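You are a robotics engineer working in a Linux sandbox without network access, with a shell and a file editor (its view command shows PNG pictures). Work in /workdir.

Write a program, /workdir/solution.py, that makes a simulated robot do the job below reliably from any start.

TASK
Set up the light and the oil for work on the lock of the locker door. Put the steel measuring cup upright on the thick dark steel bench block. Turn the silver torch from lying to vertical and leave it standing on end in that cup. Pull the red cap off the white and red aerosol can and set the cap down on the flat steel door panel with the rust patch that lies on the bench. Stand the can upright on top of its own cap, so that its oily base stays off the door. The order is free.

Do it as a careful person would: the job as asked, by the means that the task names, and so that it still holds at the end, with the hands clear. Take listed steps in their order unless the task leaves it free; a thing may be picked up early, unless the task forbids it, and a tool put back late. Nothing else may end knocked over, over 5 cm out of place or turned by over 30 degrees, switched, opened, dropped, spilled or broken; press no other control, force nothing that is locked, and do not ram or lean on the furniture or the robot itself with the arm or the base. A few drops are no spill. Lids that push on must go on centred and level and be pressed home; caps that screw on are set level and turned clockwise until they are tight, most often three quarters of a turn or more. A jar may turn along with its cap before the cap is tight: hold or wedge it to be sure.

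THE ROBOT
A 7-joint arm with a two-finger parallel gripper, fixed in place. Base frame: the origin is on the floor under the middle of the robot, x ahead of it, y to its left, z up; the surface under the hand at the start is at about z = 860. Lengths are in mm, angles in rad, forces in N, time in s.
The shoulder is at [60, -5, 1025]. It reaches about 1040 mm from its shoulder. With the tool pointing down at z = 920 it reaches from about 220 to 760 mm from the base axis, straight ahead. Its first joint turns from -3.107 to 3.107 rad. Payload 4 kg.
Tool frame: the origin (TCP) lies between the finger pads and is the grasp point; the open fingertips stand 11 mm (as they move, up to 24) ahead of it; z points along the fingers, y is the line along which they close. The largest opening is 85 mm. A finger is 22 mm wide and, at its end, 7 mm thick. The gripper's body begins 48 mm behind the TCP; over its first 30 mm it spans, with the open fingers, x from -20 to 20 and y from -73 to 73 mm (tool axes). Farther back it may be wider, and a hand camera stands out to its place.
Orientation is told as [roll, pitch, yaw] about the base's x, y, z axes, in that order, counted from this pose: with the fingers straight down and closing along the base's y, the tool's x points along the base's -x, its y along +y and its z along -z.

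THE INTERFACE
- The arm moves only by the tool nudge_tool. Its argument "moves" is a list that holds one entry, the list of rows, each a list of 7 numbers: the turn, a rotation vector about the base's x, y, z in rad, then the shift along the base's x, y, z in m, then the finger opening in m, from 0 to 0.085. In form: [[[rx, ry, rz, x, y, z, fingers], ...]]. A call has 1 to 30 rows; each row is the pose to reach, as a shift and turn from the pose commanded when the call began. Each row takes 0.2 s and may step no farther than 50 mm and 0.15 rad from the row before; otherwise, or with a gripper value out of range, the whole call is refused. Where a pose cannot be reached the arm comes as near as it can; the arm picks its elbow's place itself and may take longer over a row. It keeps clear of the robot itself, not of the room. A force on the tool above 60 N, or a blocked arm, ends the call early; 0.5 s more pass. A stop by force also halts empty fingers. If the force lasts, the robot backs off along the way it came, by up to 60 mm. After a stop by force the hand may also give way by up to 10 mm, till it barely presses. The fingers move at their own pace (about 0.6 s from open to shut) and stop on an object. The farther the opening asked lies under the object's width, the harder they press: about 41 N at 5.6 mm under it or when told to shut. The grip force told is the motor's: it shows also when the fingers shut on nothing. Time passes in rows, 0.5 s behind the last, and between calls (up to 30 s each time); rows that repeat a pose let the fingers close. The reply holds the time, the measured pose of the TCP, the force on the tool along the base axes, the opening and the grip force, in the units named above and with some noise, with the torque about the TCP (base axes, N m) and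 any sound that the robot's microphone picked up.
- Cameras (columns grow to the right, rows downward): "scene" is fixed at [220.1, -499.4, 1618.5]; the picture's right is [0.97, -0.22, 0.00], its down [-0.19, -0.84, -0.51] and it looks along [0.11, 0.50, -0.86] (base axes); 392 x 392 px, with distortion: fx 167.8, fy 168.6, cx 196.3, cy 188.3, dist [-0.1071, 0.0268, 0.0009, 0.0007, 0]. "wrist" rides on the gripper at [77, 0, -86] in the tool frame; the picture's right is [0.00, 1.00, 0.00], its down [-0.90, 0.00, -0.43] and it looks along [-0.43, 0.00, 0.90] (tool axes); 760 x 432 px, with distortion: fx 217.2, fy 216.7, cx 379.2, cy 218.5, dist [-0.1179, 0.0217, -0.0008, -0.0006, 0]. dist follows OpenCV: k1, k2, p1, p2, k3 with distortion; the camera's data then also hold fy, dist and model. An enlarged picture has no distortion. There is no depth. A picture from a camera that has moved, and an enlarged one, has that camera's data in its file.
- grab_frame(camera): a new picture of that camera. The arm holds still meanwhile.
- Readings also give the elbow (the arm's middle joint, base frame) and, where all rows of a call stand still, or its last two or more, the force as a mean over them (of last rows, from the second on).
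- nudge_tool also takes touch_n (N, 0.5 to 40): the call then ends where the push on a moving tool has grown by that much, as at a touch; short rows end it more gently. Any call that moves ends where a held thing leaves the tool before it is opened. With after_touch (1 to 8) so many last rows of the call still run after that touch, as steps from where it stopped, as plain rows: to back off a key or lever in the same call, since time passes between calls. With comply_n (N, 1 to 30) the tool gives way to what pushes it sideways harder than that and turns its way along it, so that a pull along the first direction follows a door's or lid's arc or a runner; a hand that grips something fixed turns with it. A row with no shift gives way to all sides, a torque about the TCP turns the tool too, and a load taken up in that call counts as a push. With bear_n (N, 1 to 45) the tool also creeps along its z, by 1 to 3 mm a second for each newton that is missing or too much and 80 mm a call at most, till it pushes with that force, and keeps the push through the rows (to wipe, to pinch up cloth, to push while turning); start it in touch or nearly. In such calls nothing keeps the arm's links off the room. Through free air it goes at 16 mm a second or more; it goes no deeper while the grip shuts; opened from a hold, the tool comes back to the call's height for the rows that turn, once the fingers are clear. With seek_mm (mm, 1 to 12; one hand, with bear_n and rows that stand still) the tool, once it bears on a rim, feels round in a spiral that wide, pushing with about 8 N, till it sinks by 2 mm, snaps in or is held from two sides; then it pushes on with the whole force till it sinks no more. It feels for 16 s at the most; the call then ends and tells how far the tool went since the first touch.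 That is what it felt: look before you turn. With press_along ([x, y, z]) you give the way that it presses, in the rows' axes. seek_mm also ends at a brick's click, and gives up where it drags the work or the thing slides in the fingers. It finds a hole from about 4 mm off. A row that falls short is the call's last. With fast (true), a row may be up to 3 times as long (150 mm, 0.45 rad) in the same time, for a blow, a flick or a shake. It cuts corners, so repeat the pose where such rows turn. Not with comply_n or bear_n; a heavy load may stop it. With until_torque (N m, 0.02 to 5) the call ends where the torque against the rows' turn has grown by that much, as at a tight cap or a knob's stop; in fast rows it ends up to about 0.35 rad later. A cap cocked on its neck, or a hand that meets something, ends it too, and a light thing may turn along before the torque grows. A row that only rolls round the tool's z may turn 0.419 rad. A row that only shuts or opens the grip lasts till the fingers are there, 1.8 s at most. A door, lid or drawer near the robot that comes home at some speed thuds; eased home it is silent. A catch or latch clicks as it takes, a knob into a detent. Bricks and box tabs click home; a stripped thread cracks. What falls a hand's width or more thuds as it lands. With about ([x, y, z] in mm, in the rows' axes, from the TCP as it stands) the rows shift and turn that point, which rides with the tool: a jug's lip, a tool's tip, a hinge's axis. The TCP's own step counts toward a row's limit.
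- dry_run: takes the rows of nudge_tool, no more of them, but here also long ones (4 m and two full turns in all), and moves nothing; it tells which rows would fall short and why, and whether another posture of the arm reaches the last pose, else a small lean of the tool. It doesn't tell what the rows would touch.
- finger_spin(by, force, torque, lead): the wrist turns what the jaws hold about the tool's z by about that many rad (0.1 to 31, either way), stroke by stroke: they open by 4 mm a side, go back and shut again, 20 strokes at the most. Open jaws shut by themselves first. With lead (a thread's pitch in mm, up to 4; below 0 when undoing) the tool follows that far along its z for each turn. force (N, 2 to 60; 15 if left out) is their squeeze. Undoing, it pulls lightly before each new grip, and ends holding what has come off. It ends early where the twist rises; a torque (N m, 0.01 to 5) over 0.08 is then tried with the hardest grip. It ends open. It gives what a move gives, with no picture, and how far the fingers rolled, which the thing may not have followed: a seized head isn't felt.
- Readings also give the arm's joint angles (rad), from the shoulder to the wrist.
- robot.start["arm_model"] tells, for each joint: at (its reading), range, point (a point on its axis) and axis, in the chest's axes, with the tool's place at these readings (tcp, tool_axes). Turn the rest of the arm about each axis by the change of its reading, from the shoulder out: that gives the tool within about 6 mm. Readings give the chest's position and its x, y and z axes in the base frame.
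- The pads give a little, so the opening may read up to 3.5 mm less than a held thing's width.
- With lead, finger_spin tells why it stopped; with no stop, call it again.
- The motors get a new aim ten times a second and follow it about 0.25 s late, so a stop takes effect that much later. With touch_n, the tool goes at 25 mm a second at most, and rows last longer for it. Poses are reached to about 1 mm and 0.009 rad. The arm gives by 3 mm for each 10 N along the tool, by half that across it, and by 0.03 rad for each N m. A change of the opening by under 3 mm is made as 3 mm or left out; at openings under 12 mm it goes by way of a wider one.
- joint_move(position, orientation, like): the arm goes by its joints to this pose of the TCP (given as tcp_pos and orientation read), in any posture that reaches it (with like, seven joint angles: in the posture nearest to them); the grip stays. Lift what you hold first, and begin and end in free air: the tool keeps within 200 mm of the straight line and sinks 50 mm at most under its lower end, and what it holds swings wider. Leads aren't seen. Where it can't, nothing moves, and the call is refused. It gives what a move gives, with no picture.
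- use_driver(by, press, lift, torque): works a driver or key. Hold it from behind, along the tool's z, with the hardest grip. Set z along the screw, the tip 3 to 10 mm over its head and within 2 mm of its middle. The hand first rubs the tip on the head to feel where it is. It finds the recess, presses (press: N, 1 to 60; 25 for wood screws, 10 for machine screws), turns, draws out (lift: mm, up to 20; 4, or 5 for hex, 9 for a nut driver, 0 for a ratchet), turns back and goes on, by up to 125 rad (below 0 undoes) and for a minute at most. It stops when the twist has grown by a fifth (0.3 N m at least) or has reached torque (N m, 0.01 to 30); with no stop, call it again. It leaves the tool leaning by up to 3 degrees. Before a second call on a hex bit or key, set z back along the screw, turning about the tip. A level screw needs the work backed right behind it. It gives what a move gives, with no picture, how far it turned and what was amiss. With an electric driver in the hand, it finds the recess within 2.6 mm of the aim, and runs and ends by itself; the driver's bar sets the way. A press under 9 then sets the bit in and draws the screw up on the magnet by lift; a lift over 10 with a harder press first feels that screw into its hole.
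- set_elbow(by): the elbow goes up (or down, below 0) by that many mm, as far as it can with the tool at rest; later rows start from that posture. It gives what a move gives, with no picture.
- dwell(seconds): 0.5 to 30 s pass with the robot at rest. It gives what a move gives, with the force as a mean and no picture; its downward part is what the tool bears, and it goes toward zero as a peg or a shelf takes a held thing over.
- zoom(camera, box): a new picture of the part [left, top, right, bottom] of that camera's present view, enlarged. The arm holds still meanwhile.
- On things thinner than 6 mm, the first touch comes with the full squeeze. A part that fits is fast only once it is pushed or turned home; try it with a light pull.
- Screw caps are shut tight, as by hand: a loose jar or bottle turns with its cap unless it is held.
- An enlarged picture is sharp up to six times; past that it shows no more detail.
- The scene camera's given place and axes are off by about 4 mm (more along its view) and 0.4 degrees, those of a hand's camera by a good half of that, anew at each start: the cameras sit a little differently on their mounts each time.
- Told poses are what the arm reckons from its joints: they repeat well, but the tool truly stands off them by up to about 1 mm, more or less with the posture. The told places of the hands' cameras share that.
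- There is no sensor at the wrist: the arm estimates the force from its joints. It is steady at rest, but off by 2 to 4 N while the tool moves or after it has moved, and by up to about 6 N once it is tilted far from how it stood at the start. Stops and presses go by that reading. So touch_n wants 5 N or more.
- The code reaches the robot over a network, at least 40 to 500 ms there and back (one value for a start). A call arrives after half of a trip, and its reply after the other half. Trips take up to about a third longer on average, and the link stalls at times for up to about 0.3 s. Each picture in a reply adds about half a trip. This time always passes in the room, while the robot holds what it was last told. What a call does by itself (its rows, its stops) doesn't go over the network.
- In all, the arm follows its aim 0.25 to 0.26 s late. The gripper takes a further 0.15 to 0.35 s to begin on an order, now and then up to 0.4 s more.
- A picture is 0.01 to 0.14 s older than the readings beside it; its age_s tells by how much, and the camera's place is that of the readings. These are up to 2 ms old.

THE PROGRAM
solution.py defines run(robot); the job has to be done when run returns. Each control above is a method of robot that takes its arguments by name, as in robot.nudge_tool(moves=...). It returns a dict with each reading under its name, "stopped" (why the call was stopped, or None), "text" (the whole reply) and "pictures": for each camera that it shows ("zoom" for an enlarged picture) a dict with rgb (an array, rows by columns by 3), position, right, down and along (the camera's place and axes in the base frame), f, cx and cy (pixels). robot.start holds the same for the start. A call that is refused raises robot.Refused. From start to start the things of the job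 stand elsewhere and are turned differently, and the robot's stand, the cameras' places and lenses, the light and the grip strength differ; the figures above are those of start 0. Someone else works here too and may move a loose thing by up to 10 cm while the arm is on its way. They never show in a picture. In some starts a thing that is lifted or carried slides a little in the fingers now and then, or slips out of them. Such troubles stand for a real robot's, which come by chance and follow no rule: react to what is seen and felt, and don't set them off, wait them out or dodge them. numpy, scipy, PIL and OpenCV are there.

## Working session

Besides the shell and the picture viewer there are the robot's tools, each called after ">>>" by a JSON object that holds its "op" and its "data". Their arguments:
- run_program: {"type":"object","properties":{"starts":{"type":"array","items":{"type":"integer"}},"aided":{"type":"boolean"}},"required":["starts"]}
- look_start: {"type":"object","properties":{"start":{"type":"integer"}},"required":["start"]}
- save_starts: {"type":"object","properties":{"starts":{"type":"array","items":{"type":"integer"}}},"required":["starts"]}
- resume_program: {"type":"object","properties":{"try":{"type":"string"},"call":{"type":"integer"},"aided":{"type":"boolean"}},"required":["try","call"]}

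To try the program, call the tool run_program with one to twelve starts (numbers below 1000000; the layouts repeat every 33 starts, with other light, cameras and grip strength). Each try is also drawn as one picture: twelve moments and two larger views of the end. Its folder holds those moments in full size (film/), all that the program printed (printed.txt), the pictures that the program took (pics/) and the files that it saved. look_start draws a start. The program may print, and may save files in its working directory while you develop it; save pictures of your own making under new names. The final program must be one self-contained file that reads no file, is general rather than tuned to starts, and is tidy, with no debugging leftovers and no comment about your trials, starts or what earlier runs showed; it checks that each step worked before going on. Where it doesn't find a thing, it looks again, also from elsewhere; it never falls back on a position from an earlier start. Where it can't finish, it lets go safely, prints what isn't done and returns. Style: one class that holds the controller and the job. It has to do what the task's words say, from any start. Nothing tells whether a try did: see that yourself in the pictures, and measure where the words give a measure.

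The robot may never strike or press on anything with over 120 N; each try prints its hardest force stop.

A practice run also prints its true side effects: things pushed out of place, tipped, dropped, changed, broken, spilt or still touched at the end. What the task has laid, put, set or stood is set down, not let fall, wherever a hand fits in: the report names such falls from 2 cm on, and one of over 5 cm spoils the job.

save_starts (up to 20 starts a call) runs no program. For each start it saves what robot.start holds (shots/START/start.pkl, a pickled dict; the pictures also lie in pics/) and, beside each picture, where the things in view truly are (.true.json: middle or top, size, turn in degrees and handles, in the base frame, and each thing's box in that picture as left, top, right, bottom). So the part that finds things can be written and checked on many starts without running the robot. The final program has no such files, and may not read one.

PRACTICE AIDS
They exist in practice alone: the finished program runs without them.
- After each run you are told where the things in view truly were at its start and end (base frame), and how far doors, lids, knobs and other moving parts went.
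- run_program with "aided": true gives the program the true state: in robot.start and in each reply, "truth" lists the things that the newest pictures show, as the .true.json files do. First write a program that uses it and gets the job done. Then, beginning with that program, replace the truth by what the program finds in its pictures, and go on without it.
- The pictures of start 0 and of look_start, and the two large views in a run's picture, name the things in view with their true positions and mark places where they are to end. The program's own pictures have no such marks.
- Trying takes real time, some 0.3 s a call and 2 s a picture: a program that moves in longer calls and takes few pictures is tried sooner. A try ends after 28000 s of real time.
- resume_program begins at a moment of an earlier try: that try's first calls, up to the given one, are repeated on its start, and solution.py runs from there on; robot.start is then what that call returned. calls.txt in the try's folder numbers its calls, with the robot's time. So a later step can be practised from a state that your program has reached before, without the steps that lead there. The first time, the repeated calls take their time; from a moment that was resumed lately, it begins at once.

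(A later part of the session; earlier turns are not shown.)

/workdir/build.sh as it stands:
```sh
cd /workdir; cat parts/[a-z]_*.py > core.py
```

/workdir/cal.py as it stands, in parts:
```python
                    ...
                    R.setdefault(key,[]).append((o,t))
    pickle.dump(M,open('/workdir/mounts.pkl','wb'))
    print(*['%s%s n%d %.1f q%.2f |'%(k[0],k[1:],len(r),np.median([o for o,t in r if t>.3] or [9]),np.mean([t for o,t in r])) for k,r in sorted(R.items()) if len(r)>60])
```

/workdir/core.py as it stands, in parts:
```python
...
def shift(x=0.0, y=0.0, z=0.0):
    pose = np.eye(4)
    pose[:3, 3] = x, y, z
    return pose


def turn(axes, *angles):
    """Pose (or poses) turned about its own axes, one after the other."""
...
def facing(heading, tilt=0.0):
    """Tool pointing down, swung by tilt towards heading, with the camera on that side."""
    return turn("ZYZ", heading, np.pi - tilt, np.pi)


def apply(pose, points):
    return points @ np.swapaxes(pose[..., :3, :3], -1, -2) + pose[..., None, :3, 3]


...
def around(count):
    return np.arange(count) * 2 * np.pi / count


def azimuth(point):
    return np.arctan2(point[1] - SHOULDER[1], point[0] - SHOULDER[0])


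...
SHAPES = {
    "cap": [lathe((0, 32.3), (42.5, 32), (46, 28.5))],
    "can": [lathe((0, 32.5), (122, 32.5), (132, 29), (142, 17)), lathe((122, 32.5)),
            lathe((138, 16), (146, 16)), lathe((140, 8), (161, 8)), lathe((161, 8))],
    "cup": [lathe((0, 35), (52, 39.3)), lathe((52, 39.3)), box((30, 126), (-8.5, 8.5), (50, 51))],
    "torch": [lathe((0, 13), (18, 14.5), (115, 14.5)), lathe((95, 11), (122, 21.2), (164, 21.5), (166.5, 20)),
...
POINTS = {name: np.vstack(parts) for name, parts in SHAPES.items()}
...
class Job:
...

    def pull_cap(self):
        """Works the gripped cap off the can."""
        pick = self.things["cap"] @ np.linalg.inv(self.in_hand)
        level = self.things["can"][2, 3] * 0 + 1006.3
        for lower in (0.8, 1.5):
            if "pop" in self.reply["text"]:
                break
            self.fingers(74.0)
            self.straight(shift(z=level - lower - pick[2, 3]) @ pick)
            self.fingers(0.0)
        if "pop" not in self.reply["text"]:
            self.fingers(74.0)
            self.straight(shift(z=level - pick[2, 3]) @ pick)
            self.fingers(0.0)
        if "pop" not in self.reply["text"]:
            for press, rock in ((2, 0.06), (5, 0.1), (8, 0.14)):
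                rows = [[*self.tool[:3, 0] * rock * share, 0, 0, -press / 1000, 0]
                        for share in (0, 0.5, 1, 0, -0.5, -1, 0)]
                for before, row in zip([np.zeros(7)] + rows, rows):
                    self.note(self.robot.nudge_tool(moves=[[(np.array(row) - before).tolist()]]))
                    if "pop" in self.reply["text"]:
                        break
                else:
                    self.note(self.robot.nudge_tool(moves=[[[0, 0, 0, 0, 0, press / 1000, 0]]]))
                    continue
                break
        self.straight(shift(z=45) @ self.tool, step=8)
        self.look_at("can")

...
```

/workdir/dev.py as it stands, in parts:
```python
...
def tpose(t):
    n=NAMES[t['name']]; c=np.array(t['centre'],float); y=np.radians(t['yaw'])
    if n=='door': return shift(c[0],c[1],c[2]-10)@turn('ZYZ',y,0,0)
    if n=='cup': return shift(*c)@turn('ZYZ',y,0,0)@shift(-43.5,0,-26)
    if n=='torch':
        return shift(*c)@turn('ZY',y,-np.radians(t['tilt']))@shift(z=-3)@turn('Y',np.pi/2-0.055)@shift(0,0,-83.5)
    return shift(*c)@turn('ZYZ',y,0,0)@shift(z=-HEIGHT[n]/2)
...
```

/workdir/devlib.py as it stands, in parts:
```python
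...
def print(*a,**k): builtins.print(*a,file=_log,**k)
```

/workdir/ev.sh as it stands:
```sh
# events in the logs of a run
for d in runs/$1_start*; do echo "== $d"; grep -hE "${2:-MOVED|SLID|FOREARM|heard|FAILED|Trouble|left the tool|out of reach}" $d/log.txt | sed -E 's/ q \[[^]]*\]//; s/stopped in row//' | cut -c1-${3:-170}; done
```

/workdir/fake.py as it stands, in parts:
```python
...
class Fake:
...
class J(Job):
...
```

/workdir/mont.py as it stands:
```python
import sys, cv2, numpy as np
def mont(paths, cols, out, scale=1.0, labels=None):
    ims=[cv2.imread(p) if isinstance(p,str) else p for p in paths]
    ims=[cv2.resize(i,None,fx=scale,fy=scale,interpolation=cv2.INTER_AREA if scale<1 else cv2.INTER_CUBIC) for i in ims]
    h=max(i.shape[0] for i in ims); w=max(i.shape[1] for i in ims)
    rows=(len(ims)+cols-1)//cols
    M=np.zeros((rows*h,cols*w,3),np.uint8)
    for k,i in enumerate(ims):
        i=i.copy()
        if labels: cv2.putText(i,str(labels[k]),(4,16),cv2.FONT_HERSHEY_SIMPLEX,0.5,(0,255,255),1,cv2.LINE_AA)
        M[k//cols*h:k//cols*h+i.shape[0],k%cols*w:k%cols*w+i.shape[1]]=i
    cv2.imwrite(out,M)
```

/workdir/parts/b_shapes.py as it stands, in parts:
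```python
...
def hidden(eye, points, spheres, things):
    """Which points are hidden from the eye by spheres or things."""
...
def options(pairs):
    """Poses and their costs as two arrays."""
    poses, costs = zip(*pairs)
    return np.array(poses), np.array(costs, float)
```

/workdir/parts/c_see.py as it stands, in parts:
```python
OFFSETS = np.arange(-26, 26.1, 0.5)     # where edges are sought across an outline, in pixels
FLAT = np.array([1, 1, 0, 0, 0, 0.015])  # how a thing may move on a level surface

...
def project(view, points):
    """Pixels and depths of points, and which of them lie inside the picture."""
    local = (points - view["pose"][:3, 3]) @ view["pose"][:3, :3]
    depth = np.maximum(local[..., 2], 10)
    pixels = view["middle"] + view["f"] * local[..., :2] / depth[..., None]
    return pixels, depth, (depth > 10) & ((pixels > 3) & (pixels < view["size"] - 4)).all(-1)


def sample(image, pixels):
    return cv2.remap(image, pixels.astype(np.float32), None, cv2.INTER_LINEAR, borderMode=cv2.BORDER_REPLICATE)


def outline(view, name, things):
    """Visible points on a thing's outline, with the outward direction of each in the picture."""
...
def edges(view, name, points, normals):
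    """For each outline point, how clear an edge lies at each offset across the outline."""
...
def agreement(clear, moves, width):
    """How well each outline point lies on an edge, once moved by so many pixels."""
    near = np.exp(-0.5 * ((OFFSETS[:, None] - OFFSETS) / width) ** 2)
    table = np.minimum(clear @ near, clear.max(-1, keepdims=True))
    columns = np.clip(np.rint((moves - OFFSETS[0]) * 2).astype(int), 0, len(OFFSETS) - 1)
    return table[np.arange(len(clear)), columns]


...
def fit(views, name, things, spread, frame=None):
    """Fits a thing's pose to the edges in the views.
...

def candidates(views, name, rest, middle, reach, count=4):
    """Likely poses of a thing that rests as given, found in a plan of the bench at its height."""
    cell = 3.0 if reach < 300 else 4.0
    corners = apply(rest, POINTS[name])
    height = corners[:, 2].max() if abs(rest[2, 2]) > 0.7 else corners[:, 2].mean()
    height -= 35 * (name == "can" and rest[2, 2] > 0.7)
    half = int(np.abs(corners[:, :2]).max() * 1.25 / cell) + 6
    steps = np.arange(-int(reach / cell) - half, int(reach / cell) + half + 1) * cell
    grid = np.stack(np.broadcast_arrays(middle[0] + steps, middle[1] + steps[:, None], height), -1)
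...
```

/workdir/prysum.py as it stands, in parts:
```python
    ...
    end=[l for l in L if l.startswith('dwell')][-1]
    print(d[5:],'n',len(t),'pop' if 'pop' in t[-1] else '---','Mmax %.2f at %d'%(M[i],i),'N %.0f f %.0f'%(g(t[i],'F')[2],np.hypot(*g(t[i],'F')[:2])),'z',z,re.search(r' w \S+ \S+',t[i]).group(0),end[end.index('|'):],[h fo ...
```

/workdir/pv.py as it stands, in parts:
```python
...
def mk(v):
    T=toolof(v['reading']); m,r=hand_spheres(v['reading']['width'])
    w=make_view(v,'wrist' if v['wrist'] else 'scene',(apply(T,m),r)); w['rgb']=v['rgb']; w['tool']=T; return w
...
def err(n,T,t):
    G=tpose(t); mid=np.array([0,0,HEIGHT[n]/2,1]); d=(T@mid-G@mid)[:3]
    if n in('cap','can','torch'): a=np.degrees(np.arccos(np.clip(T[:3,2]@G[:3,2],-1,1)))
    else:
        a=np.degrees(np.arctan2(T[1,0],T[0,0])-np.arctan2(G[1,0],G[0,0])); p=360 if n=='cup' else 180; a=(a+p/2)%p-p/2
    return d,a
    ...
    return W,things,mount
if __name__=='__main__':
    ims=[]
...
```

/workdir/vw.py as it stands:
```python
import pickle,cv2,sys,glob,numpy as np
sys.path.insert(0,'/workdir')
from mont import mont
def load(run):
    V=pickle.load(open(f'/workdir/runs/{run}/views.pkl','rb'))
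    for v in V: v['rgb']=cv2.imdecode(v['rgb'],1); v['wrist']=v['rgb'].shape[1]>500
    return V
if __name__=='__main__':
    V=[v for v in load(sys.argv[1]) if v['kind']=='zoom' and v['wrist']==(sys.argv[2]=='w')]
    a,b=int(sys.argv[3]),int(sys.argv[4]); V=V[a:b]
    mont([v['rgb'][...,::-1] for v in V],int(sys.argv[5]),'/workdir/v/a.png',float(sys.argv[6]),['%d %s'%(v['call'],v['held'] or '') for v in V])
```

```bash
cd /workdir && python - <<'E'
s=open('parts/c_see.py').read()
a=s.index('def candidates')
s=s[:a]+'''def own_colour(name, tint):
    """From 0 to 1, how much a tint is the thing's own: red for the cap, else steel and not wood."""
    return np.clip((tint[..., 0] - 0.4) / 0.4 if name == "cap" else (0.36 - tint[..., 1]) / 0.26, 0, 1)


def evidence(views, name, things):
    """How surely the views show a thing at its pose, from about 0 to 1."""
    marks = []
    for view in views:
        points, normals = outline(view, name, things)
        if len(points):
            clear, pull = edges(view, name, points, normals)
            chance = agreement(clear, np.arange(-12, 13, 2)[:, None] + np.zeros(len(clear)), 1.0).mean(0)
            inward = np.linspace(-7, -2, 5) * np.linalg.norm(pull, axis=1, keepdims=True)
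            inside = project(view, points)[0][:, None] + normals[:, None] * inward[..., None]
            marks.append(np.c_[agreement(clear, np.zeros(len(clear)), 1.0), chance,
                               own_colour(name, sample(view["tint"], inside)).mean(-1)])
    if not marks:
        return np.zeros(4)
    marks = np.vstack(marks)
    return np.r_[marks.mean(0), len(marks)]


def candidates(views, name, pose, reach, count=4):
    """Likely poses of a thing that rests as in the pose, found in a plan of the bench around it."""
    cell = 3.0 if reach < 300 else 4.0
    rest = shift(*-pose[:2, 3]) @ pose
    corners = apply(rest, POINTS[name])
    height = corners[:, 2].max() if abs(rest[2, 2]) > 0.7 else corners[:, 2].mean()
    height -= 35 * (name == "can" and rest[2, 2] > 0.7)
    half = int(np.linalg.norm(corners[:, :2], axis=1).max() / cell) + 6
    steps = np.arange(-int(reach / cell) - half, int(reach / cell) + half + 1) * cell
    grid = np.stack(np.broadcast_arrays(pose[0, 3] + steps, pose[1, 3] + steps[:, None], height), -1)
    plan, weight = 0.0, 0.2
    for view in views:
        pixels, _, seen = project(view, grid)
        seen[seen] = ~hidden(view["pose"][:3, 3], grid[seen], view["spheres"], {})
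        colour = sample(view["colour"], pixels)
        dx, dy = (cv2.Sobel(colour, -1, *way, scale=1 / 8) / (colour[..., :1] + 12) for way in ((1, 0), (0, 1)))
        total = (dx ** 2 + dy ** 2).sum(-1) + 0.06 ** 2
        plan = plan + seen[..., None] * np.dstack([(dx ** 2 - dy ** 2).sum(-1) / total, (2 * dx * dy).sum(-1) / total,
                                                   own_colour(name, sample(view["tint"], pixels)) - 0.5])
        weight = weight + seen[..., None]
    plan = (plan / weight).astype(np.float32)
    yaws = around(1 if name != "cup" and name not in FURNISHING and abs(rest[2, 2]) > 0.7 else 48)
    scores = []
    for yaw in yaws[:24] if name in FURNISHING else yaws:
        mask = np.zeros((2 * half + 1,) * 2, np.uint8)
        for part in SHAPES[name]:
            flat = (apply(turn("Z", yaw) @ rest, part)[:, :2] / cell + half) * 16
            cv2.fillConvexPoly(mask, cv2.convexHull(flat.astype(np.int32)), 1, shift=4)
        ring = cv2.dilate(mask, cv2.getStructuringElement(cv2.MORPH_ELLIPSE, (9, 9))) - mask
        dy, dx = np.gradient(cv2.GaussianBlur(mask.astype(np.float32), (0, 0), 0.8))
        steep = np.hypot(dx, dy) + 1e-9
        kernels = ((dx ** 2 - dy ** 2) / steep / steep.sum(), 2 * dx * dy / steep / steep.sum(),
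                   0.7 * (mask / mask.sum() - ring / ring.sum()))
        scores.append(sum(cv2.filter2D(plan[..., i], -1, kernel) for i, kernel in enumerate(kernels)))
    scores = np.array(scores)[:, half:-half, half:-half]
    grid, found = grid[half:-half, half:-half], []
    for _ in range(count):
        index, row, column = np.unravel_index(scores.argmax(), scores.shape)
        found.append((scores.max(), shift(*grid[row, column, :2]) @ turn("Z", yaws[index]) @ rest))
        similar = np.cos(yaws[:len(scores)] - yaws[index]) > (-2 if name in FURNISHING else 0)
        scores[similar[:, None, None] & (np.linalg.norm(grid - grid[row, column], axis=-1) < 45)] = -9
    return found
'''
s=s.replace('FLAT = np','FURNISHING = ("block", "door")\nFLAT = np')
open('parts/c_see.py','w').write(s)
E
sh build.sh
cat > lt.py <<'E'
# offline test of the local look
from pv import *
M=pickle.load(open('/workdir/mounts.pkl','rb'))
def looks(run):
    V=[v for v in load(run) if v['wrist'] and v['kind']=='zoom'][4:]
    order=['cap','can','cup','torch']; below=dict(zip(order,['door','cap','block','cup'])); i=0; last=None; k=0
    for v in V:
        t=v['tag']; n=order[min(i,3)]
        if 'take' in t: kind='take'; name=n
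        elif 'pull_cap' in t: kind='pull'; name='can'
        else:
            k+=1; kind=['lift','below','down','after'][k-1]; name=below[n] if k==2 else n
            if k==4: k=0; i+=1
        if kind=='take' and name in v['truth'] and np.linalg.norm(np.subtract(v['reading']['tcp_pos'],v['truth'][name]['centre']))<60: kind='at'
        if name not in v['truth']: continue
        w=mk(v); w['pose']=w['told']@M[run]
        things={m:tpose(t) for m,t in v['truth'].items()}
        yield kind,name,w,things,v
if __name__=='__main__':
  rng=np.random.default_rng(1); R={}
  for run in sys.argv[1:]:
    for kind,name,w,things,v in looks(run):
        if kind in('lift','down'): continue
        G=things[name]; res=[]
        T=shift(*rng.normal(size=2)*3)@G; T,_,_=fit([w],name,{**things,name:T},6*FLAT); e0=evidence([w],name,{**things,name:T}); d0=np.abs(err(name,T,v['truth'][name])[0]).max()
        a=rng.random()*7; r=rng.uniform(20,100); P=shift(r*np.cos(a),r*np.sin(a))@G@(turn('Z',rng.normal()*.3) if name!='torch' else np.eye(4))
        good=None; bad=np.zeros(5)
        for sc,T in [(0,P)]+candidates([w],name,P,130):
            T,_,_=fit([w],name,{**things,name:T},6*FLAT); e=np.r_[evidence([w],name,{**things,name:T}),sc]
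            d,an=err(name,T,v['truth'][name])
            if np.abs(d).max()<6 and abs(an)<10: good=e
            elif e[3]>30 and e[0]-e[1]+.3*e[2]>bad[0]-bad[1]+.3*bad[2]: bad=e
        R.setdefault((name,kind),[]).append((d0,e0,good,bad))
  f=lambda e:e[0]-e[1]+.3*e[2]
  for k,r in R.items():
    E=np.array([x[1] for x in r]); B=np.array([x[3] for x in r])
    print('%-6s%-6s'%k,'err',np.round([x[0] for x in r]).astype(int),'true',E.mean(0).round(2),'min %.2f'%min(map(f,E)),'found %d/%d'%(sum(x[2] is not None for x in r),len(r)),'bad',B.mean(0)[:3].round(2),'max %.2f'%max(map(f,B)))
E
time python lt.py 017_start{1,2,5,6,8,9,10}
```

```text
cap   take   err [0 0 0 0 1 0 0] true [ 0.85  0.11  0.77 89.29] min 0.89 found 7/7 bad [0.04 0.01 0.16] max 0.12
cap   at     err [1 0 0 1 1 1 0] true [ 0.74  0.1   0.9  86.  ] min 0.84 found 7/7 bad [0.03 0.01 0.35] max 0.28
can   pull   err [2 2 2 2 3 1 1] true [  0.6    0.15   0.62 108.14] min 0.54 found 3/7 bad [0.18 0.08 0.77] max 0.41
door  below  err [1 0 0 1 1 0 0] true [ 0.83  0.14  0.96 78.43] min 0.95 found 7/7 bad [0.57 0.11 0.81] max 0.81
cap   after  err [1 0 0 1 0 0 1] true [ 0.48  0.09  0.45 87.86] min 0.41 found 7/7 bad [0.05 0.01 0.05] max 0.09
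can   take   err [0 1 1 2 1 1 1] true [5.1000e-01 1.6000e-01 8.9000e-01 2.0586e+02] min 0.58 found 7/7 bad [0.16 0.08 0.88] max 0.41
can   at     err [1 1 0 1 1 1 1] true [4.0000e-01 1.8000e-01 9.7000e-01 3.4486e+02] min 0.47 found 7/7 bad [0.16 0.08 0.92] max 0.42
cap   below  err [1 1 0 1 2 0 1] true [ 0.7   0.08  0.78 45.  ] min 0.79 found 7/7 bad [0.03 0.01 0.07] max 0.18
can   after  err [2 3 1 2 1 2 1] true [4.6000e-01 1.4000e-01 9.6000e-01 2.0457e+02] min 0.58 found 7/7 bad [0.18 0.09 0.97] max 0.41
cup   take   err [2 1 1 1 1 1 1 1 1 2 1 1 3 2] true [5.6000e-01 1.6000e-01 9.1000e-01 2.5529e+02] min 0.55 found 13/14 bad [0.5  0.16 0.84] max 0.77
block below  err [1 1 1 2 1 1 0] true [  0.76   0.16   0.96 133.86] min 0.72 found 7/7 bad [0.44 0.11 0.77] max 0.71
cup   after  err [2 1 1 3 2 2 2] true [5.0000e-01 1.5000e-01 9.8000e-01 2.5929e+02] min 0.60 found 7/7 bad [0.41 0.14 0.9 ] max 0.64
torch take   err [2 2 1 2 1 1 1] true [4.1000e-01 1.7000e-01 9.0000e-01 2.0657e+02] min 0.45 found 7/7 bad [0.27 0.11 0.88] max 0.53
torch at     err [3 2 1 4 4 1 1] true [4.9000e-01 2.0000e-01 9.4000e-01 2.0786e+02] min 0.47 found 7/7 bad [0.39 0.15 0.88] max 0.63
cup   below  err [1 0 5 4 1 1 1] true [  0.45   0.14   0.91 104.  ] min 0.43 found 4/7 bad [0.3  0.11 0.89] max 0.57
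torch after  err [2 1 2 0 2 2] true [4.4000e-01 1.4000e-01 9.7000e-01 1.6983e+02] min 0.52 found 3/6 bad [0.22 0.09 0.98] max 0.46
real	0m58.869s
user	1m46.216s
sys	0m0.124s
```

```bash
cd /workdir && cat > st.py <<'E'
import os; os.chdir('/tmp')
from fake import *
R={}
for k in range(33):
    f=Fake(k); P={n:np.array(t['centre']) for n,t in f.truth.items()}
    a=azimuth(P['can']); R.setdefault('start',[]).append((azimuth(f.start['tcp_pos'])-a,np.hypot(f.start['tcp_pos'][0]-60,f.start['tcp_pos'][1]),f.start['tcp_pos'][2]))
    for n,p in P.items(): R.setdefault(n,[]).append((azimuth(p)-a,np.hypot(p[0]-60,p[1]),azimuth(p)))
for n,r in R.items(): print(n,len(r),np.percentile(r,[0,10,50,90,100],axis=0).T.round(2).tolist())
E
python st.py; python vw.py 017_start5 s 0 24 6 0.75
```

```text
start 33 [[-1.26, -0.93, -0.0, 0.53, 0.83], [316.51, 317.03, 335.63, 405.35, 423.55], [1235.8, 1236.2, 1236.7, 1258.68, 1277.8]]
cup 33 [[-0.97, -0.62, -0.34, -0.16, 0.3], [345.63, 365.71, 456.6, 519.48, 555.64], [-0.8, 0.16, 0.32, 0.56, 0.69]]
block 33 [[-0.54, 0.38, 0.6, 0.83, 0.91], [293.79, 384.85, 474.08, 570.51, 613.85], [-0.37, 0.87, 1.33, 1.53, 1.58]]
torch 33 [[-1.17, -1.03, -0.77, -0.59, -0.31], [453.93, 524.18, 647.22, 736.93, 754.81], [-1.05, -0.28, -0.08, 0.06, 0.22]]
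can 33 [[0.0, 0.0, 0.0, 0.0, 0.0], [287.51, 331.99, 436.45, 546.56, 589.4], [-0.24, 0.38, 0.69, 0.9, 1.12]]
door 33 [[-0.1, 0.04, 0.3, 0.41, 0.61], [629.6, 647.19, 703.07, 751.44, 762.14], [0.1, 0.88, 0.96, 1.04, 1.04]]
cap 33 [[0.0, 0.0, 0.0, 0.0, 0.0], [287.51, 331.99, 436.45, 546.56, 589.4], [-0.24, 0.38, 0.69, 0.9, 1.12]]
```

View /workdir/v/a.png

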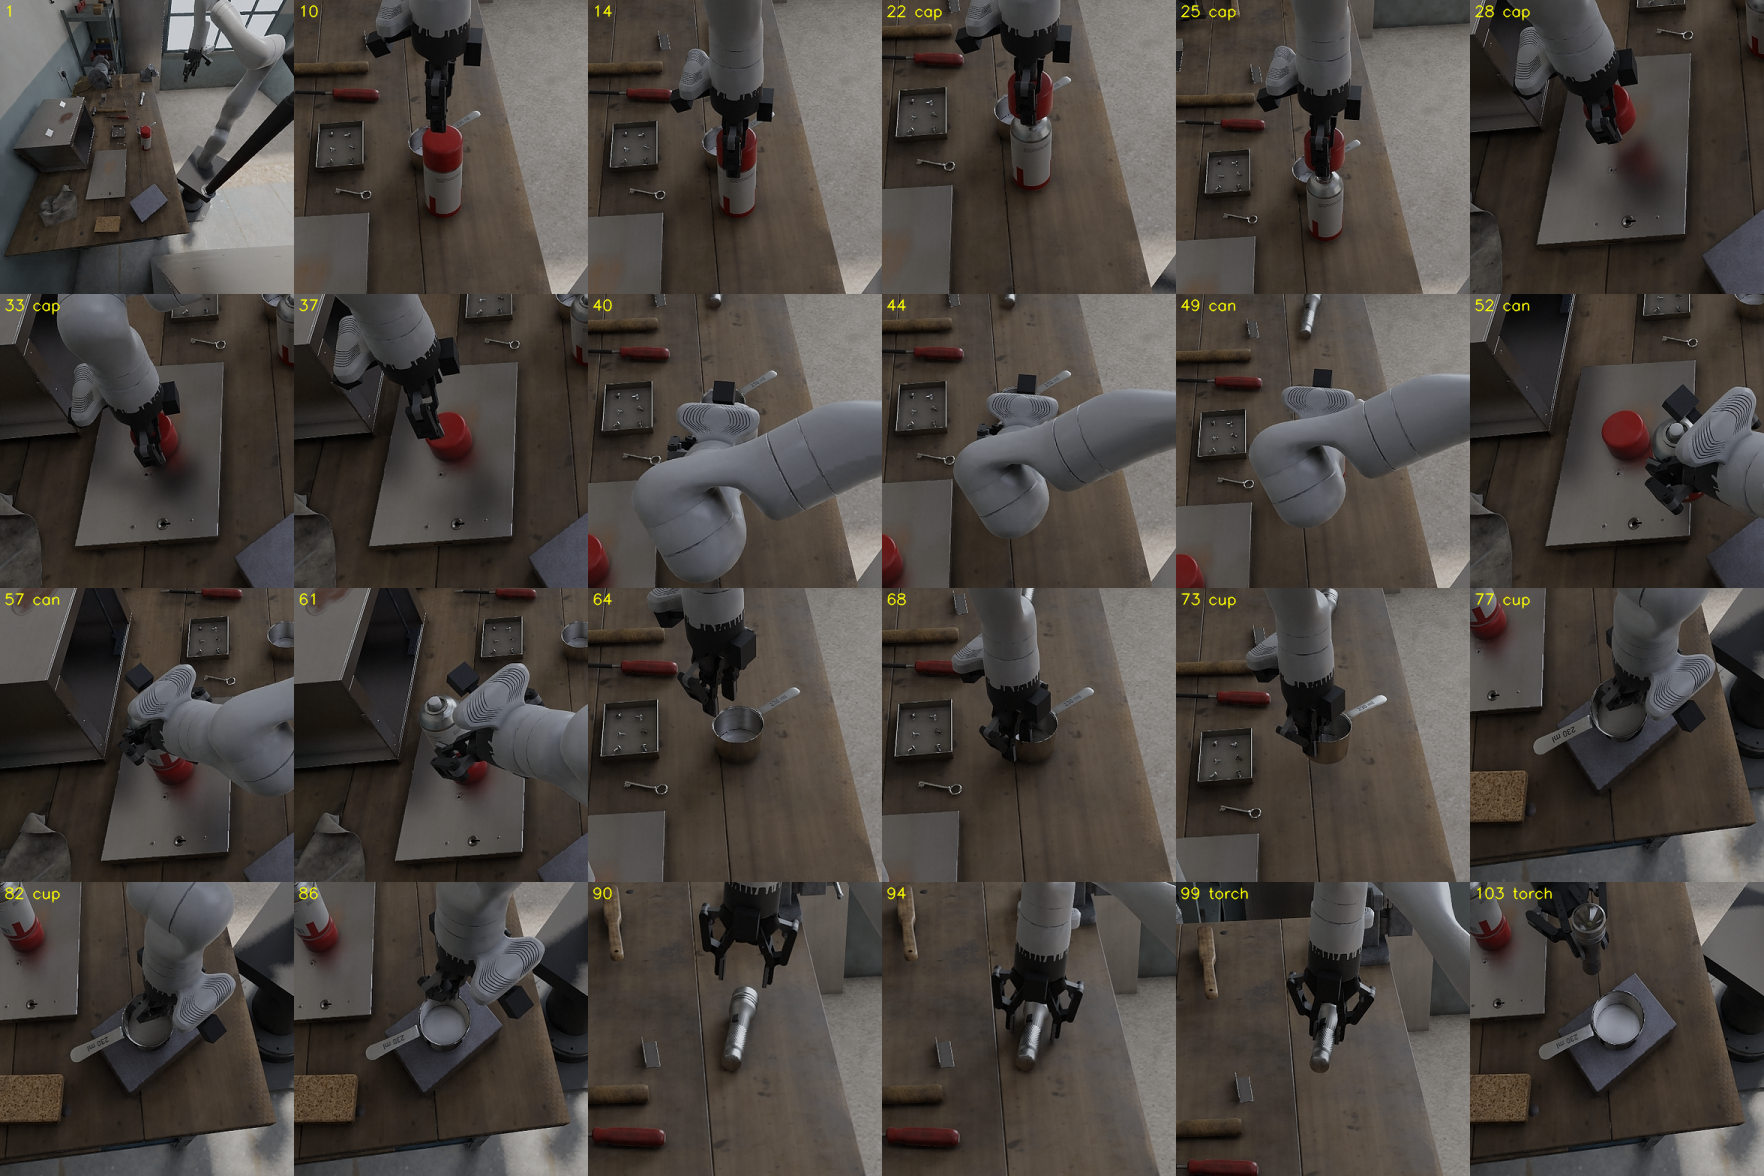

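```bash
cd /workdir && cat > f2.py <<'E'
import os; os.chdir('/tmp')
from fake import *
class K(J):
    @staticmethod
    def grips_of(name):
        if name=='can':
            return options((shift(z=H) @ facing(a, tilt) @turn('Z',np.pi)@ shift(z=-3), 2 * abs(tilt - 0.9))
                           for a in around(24) for tilt in (0.7,0.8, 0.9, 1.05, 1.2)), OPEN
        if name=='torch':
            return options((shift(z=87) @ facing(a, tilt) @ turn("Z", spin) @ shift(z=-depth),
                        1.5 * abs(tilt - 1.1) + 0.2 * depth)
                       for a in around(48) for tilt in (1.0, 1.15, 1.3, 1.45, 1.6, 1.75)
                       for spin in (np.pi,) for depth in (6, 8, 10)), 58.0
        return J.grips_of(name)
H=105
for k in range(33):
    f=Fake(k); f.bad=set(); j=K(f); j.out=[]; f.job=j; t=time.time()
    try: j.run()
    except (Trouble,KeyError) as e: j.out.append('FAIL '+repr(e))
    print(k,*j.out[2:4],*j.out[6:],f.bad or '')
E
python f2.py | sed 's/, /,/g; s/tilt //g'
```

```text
0 can 51 q[-0.6,1.6,-0.6] > 51 q[-0.9,1.7,-1.3] c59 torch 20 q[0.4,0.8,-1.2] > 65 q[-0.8,1.7,-0.5] c24 
1 can 51 q[0.8,1.5,0.9] > 51 q[1.0,1.1,1.5] c93 torch 20 q[0.4,1.1,-1.2] > 65 q[-1.1,1.6,-0.9] c24 
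2 can 51 q[0.7,1.6,0.7] > 51 q[0.9,1.4,1.4] c92 FAIL Trouble('there is no grip for the torch') 
3 can 51 q[0.7,1.5,0.7] > 51 q[1.0,1.1,1.5] c93 torch 20 q[0.4,1.1,-1.7] > 65 q[-0.9,1.7,-0.8] c24 
4 can 51 q[0.7,1.6,0.7] > 51 q[1.0,1.1,1.5] c93 torch 20 q[0.3,1.4,-2.2] > 65 q[-1.1,1.5,-0.9] c24 
5 can 51 q[0.8,1.4,0.7] > 51 q[1.0,1.1,1.4] c93 FAIL Trouble('there is no grip for the torch') 
6 can 51 q[-0.7,1.5,-0.7] > 51 q[-0.9,1.4,-1.5] c93 torch 20 q[-0.4,0.8,1.0] > 65 q[-1.1,1.5,-0.8] c24 
7 can 51 q[0.7,1.7,0.7] > 51 q[0.9,1.4,1.5] c93 torch 20 q[0.3,1.0,-1.1] > 65 q[-0.9,1.7,-0.7] c24 
8 can 51 q[0.7,1.5,0.6] > 51 q[0.9,1.3,1.5] c93 torch 20 q[0.2,0.7,-0.4] > 65 q[-1.1,1.5,-1.0] c24 
9 can 51 q[0.8,1.5,0.9] > 51 q[0.9,1.4,1.4] c92 FAIL Trouble('there is no grip for the torch') 
10 can 51 q[-0.4,1.7,-0.4] > 51 q[-1.0,1.2,-1.4] c74 torch 12 q[0.1,1.2,-2.8] > 74 q[-1.1,1.6,-0.6] c18 
11 can 51 q[0.7,1.5,0.7] > 51 q[0.9,1.4,1.4] c92 torch 12 q[0.1,1.7,-2.7] > 74 q[-0.9,1.6,-0.5] c18 
12 can 51 q[0.7,1.5,0.7] > 51 q[0.9,1.4,1.4] c92 torch 20 q[-0.1,0.8,0.3] > 65 q[-1.0,1.5,-0.8] c24 
13 can 51 q[0.6,1.6,0.7] > 51 q[0.9,1.4,1.4] c92 torch 20 q[0.3,1.8,-2.3] > 65 q[-1.0,1.6,-1.0] c24 
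14 can 51 q[-0.6,1.6,-0.6] > 51 q[-0.9,1.4,-1.5] c74 torch 20 q[0.3,1.2,-1.0] > 65 q[-0.8,1.7,-0.6] c24 
15 can 51 q[0.8,1.6,0.9] > 51 q[1.0,1.2,1.4] c93 torch 20 q[-0.3,0.9,1.1] > 65 q[-0.9,1.6,-0.6] c24 
16 can 51 q[0.6,1.7,0.6] > 51 q[1.0,1.2,1.4] c93 torch 12 q[-0.1,1.8,2.6] > 74 q[-1.1,1.6,-0.6] c18 
17 can 51 q[-0.7,1.7,-0.8] > 51 q[-0.9,1.4,-1.3] c74 torch 20 q[-0.2,0.8,0.5] > 65 q[-0.9,1.6,-0.7] c24 
18 can 51 q[0.8,1.7,1.1] > 51 q[0.9,1.5,1.5] c93 torch 12 q[-0.2,1.7,2.0] > 74 q[-1.2,1.6,-0.9] c18 
19 can 51 q[0.7,1.5,0.7] > 51 q[1.0,1.2,1.4] c93 FAIL Trouble('there is no grip for the torch') 
20 can 51 q[-0.8,1.6,-1.0] > 51 q[-0.9,1.3,-1.4] c93 torch 20 q[-0.2,1.6,2.7] > 65 q[-1.0,1.6,-0.9] c24 
21 can 51 q[0.8,1.4,0.8] > 51 q[1.0,1.1,1.4] c93 torch 20 q[-0.4,1.0,1.9] > 65 q[-1.0,1.5,-0.7] c24 
22 can 51 q[0.7,1.5,0.8] > 51 q[1.0,1.2,1.4] c93 torch 12 q[-0.1,1.6,2.7] > 74 q[-0.8,1.7,-0.5] c18 
23 can 51 q[0.5,1.6,0.5] > 51 q[1.0,1.2,1.4] c93 torch 20 q[0.5,0.8,-1.6] > 65 q[-1.1,1.5,-0.8] c24 
24 can 51 q[-0.7,1.6,-0.7] > 51 q[-0.9,1.3,-1.4] c93 torch 12 q[-0.2,1.6,2.1] > 74 q[-1.1,1.6,-0.6] c18 
25 can 51 q[0.8,1.6,1.0] > 51 q[0.9,1.4,1.5] c93 torch 20 q[-0.1,0.9,0.3] > 65 q[-1.0,1.7,-0.9] c24 
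26 can 51 q[-0.5,1.7,-0.6] > 51 q[-0.9,1.7,-1.3] c59 FAIL Trouble('there is no grip for the torch') 
27 can 51 q[0.7,1.7,0.9] > 51 q[1.0,1.2,1.4] c93 torch 20 q[0.1,1.8,-2.7] > 65 q[-1.1,1.5,-0.9] c24 
28 can 51 q[0.5,1.6,0.5] > 51 q[1.0,1.1,1.4] c93 torch 19 q[0.3,1.6,-2.6] > 74 q[-0.9,1.7,-0.6] c19 
29 can 51 q[0.8,1.5,0.9] > 51 q[1.0,1.2,1.4] c93 torch 20 q[0.2,1.3,-2.6] > 65 q[-1.1,1.5,-1.0] c24 
30 can 51 q[0.8,1.6,1.1] > 51 q[0.9,1.3,1.5] c93 torch 20 q[-0.4,0.9,1.0] > 65 q[-0.9,1.7,-0.8] c24 
31 can 51 q[0.5,1.6,0.5] > 51 q[1.0,1.1,1.4] c93 torch 20 q[0.4,0.8,-1.0] > 65 q[-1.0,1.5,-0.7] c24 
32 can 51 q[0.5,1.7,0.5] > 51 q[0.9,1.4,1.4] c92 torch 20 q[0.0,0.5,-0.0] > 65 q[-1.1,1.5,-0.9] c24 
```

```bash
cd /workdir && for s in 5 10; do echo == $s; grep -E "in hand" runs/017_start$s/log.txt | sed -E 's/ q \[[^]]*\]//; s/F \[[^]]*\]//; s/go //' | grep -E "SLID|take|wrist" | cut -c1-140; done
```

```text
== 5
23 zoom wrist | cap in hand [ 1. -0. -6.] y3 t0
26 zoom wrist | cap in hand [ 1. -0. -6.] y3 t0
29 zoom wrist | cap in hand [ 0.  1. -8.] y21 t0
34 zoom wrist | cap in hand [ 1.  0. -7.] y21 t0
50 zoom wrist | can in hand [-20.  -0.  19.] y4 t0
51 t95 put travel [315, 505, 1058.5]  w 65.2 32  | can in hand [-24.  -0.  22.] y63 t5 SLID [-4. -0.  3.]
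53 zoom wrist | can in hand [-25.   1.  23.] y63 t5
58 zoom wrist | can in hand [-24.  -0.  23.] y63 t5
74 zoom wrist | cup in hand [-10.  76.  22.] y-101 t5
75 t137 put travel [242, 436, 1081.7]  w 4.3 29  | cup in hand [-10.  75.  27.] y34 t5 SLID [ 1. -1.  5.]
78 zoom wrist | cup in hand [-9. 76. 26.] y64 t5
83 zoom wrist | cup in hand [-9. 76. 27.] y64 t4
100 zoom wrist | torch in hand [-3. -1.  6.] y-59 t5
104 zoom wrist | torch in hand [-4. -1.  6.] y144 t86
107 t198 put straight [180, 487, 1004.8]  w 28.1 30 stopped in row 7: the force  | torch in hand [-8. -1.  6.] y131 t87 SLID [-4. -0.  0.]
109 zoom wrist | torch in hand [-8. -1.  6.] y131 t87
== 10
20 zoom wrist | cap in hand [ 2.  0. -6.] y31 t0
23 zoom wrist | cap in hand [ 1.  1. -6.] y31 t0
26 zoom wrist | cap in hand [ 1.  0. -7.] y59 t0
31 zoom wrist | cap in hand [ 1.  0. -7.] y59 t0
47 zoom wrist | can in hand [-19.   0.  18.] y31 t0
48 t69 put travel [243, 575, 1057.3]  w 65.1 39  | can in hand [-24.  -0.  19.] y80 t1 SLID [-4. -0.  0.]
50 zoom wrist | can in hand [-24.  -0.  19.] y80 t1
55 zoom wrist | can in hand [-24.   0.  19.] y80 t1
71 zoom wrist | cup in hand [ 21. -71.  23.] y58 t5
74 zoom wrist | cup in hand [ 21. -71.  23.] y77 t5
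79 zoom wrist | cup in hand [ 20. -71.  22.] y77 t4
95 zoom wrist | torch in hand [-4. -0.  6.] y22 t0
98 zoom wrist | torch in hand [-4. -1.  6.] y138 t86
103 zoom wrist | torch in hand [-6. -1.  5.] y138 t86
```

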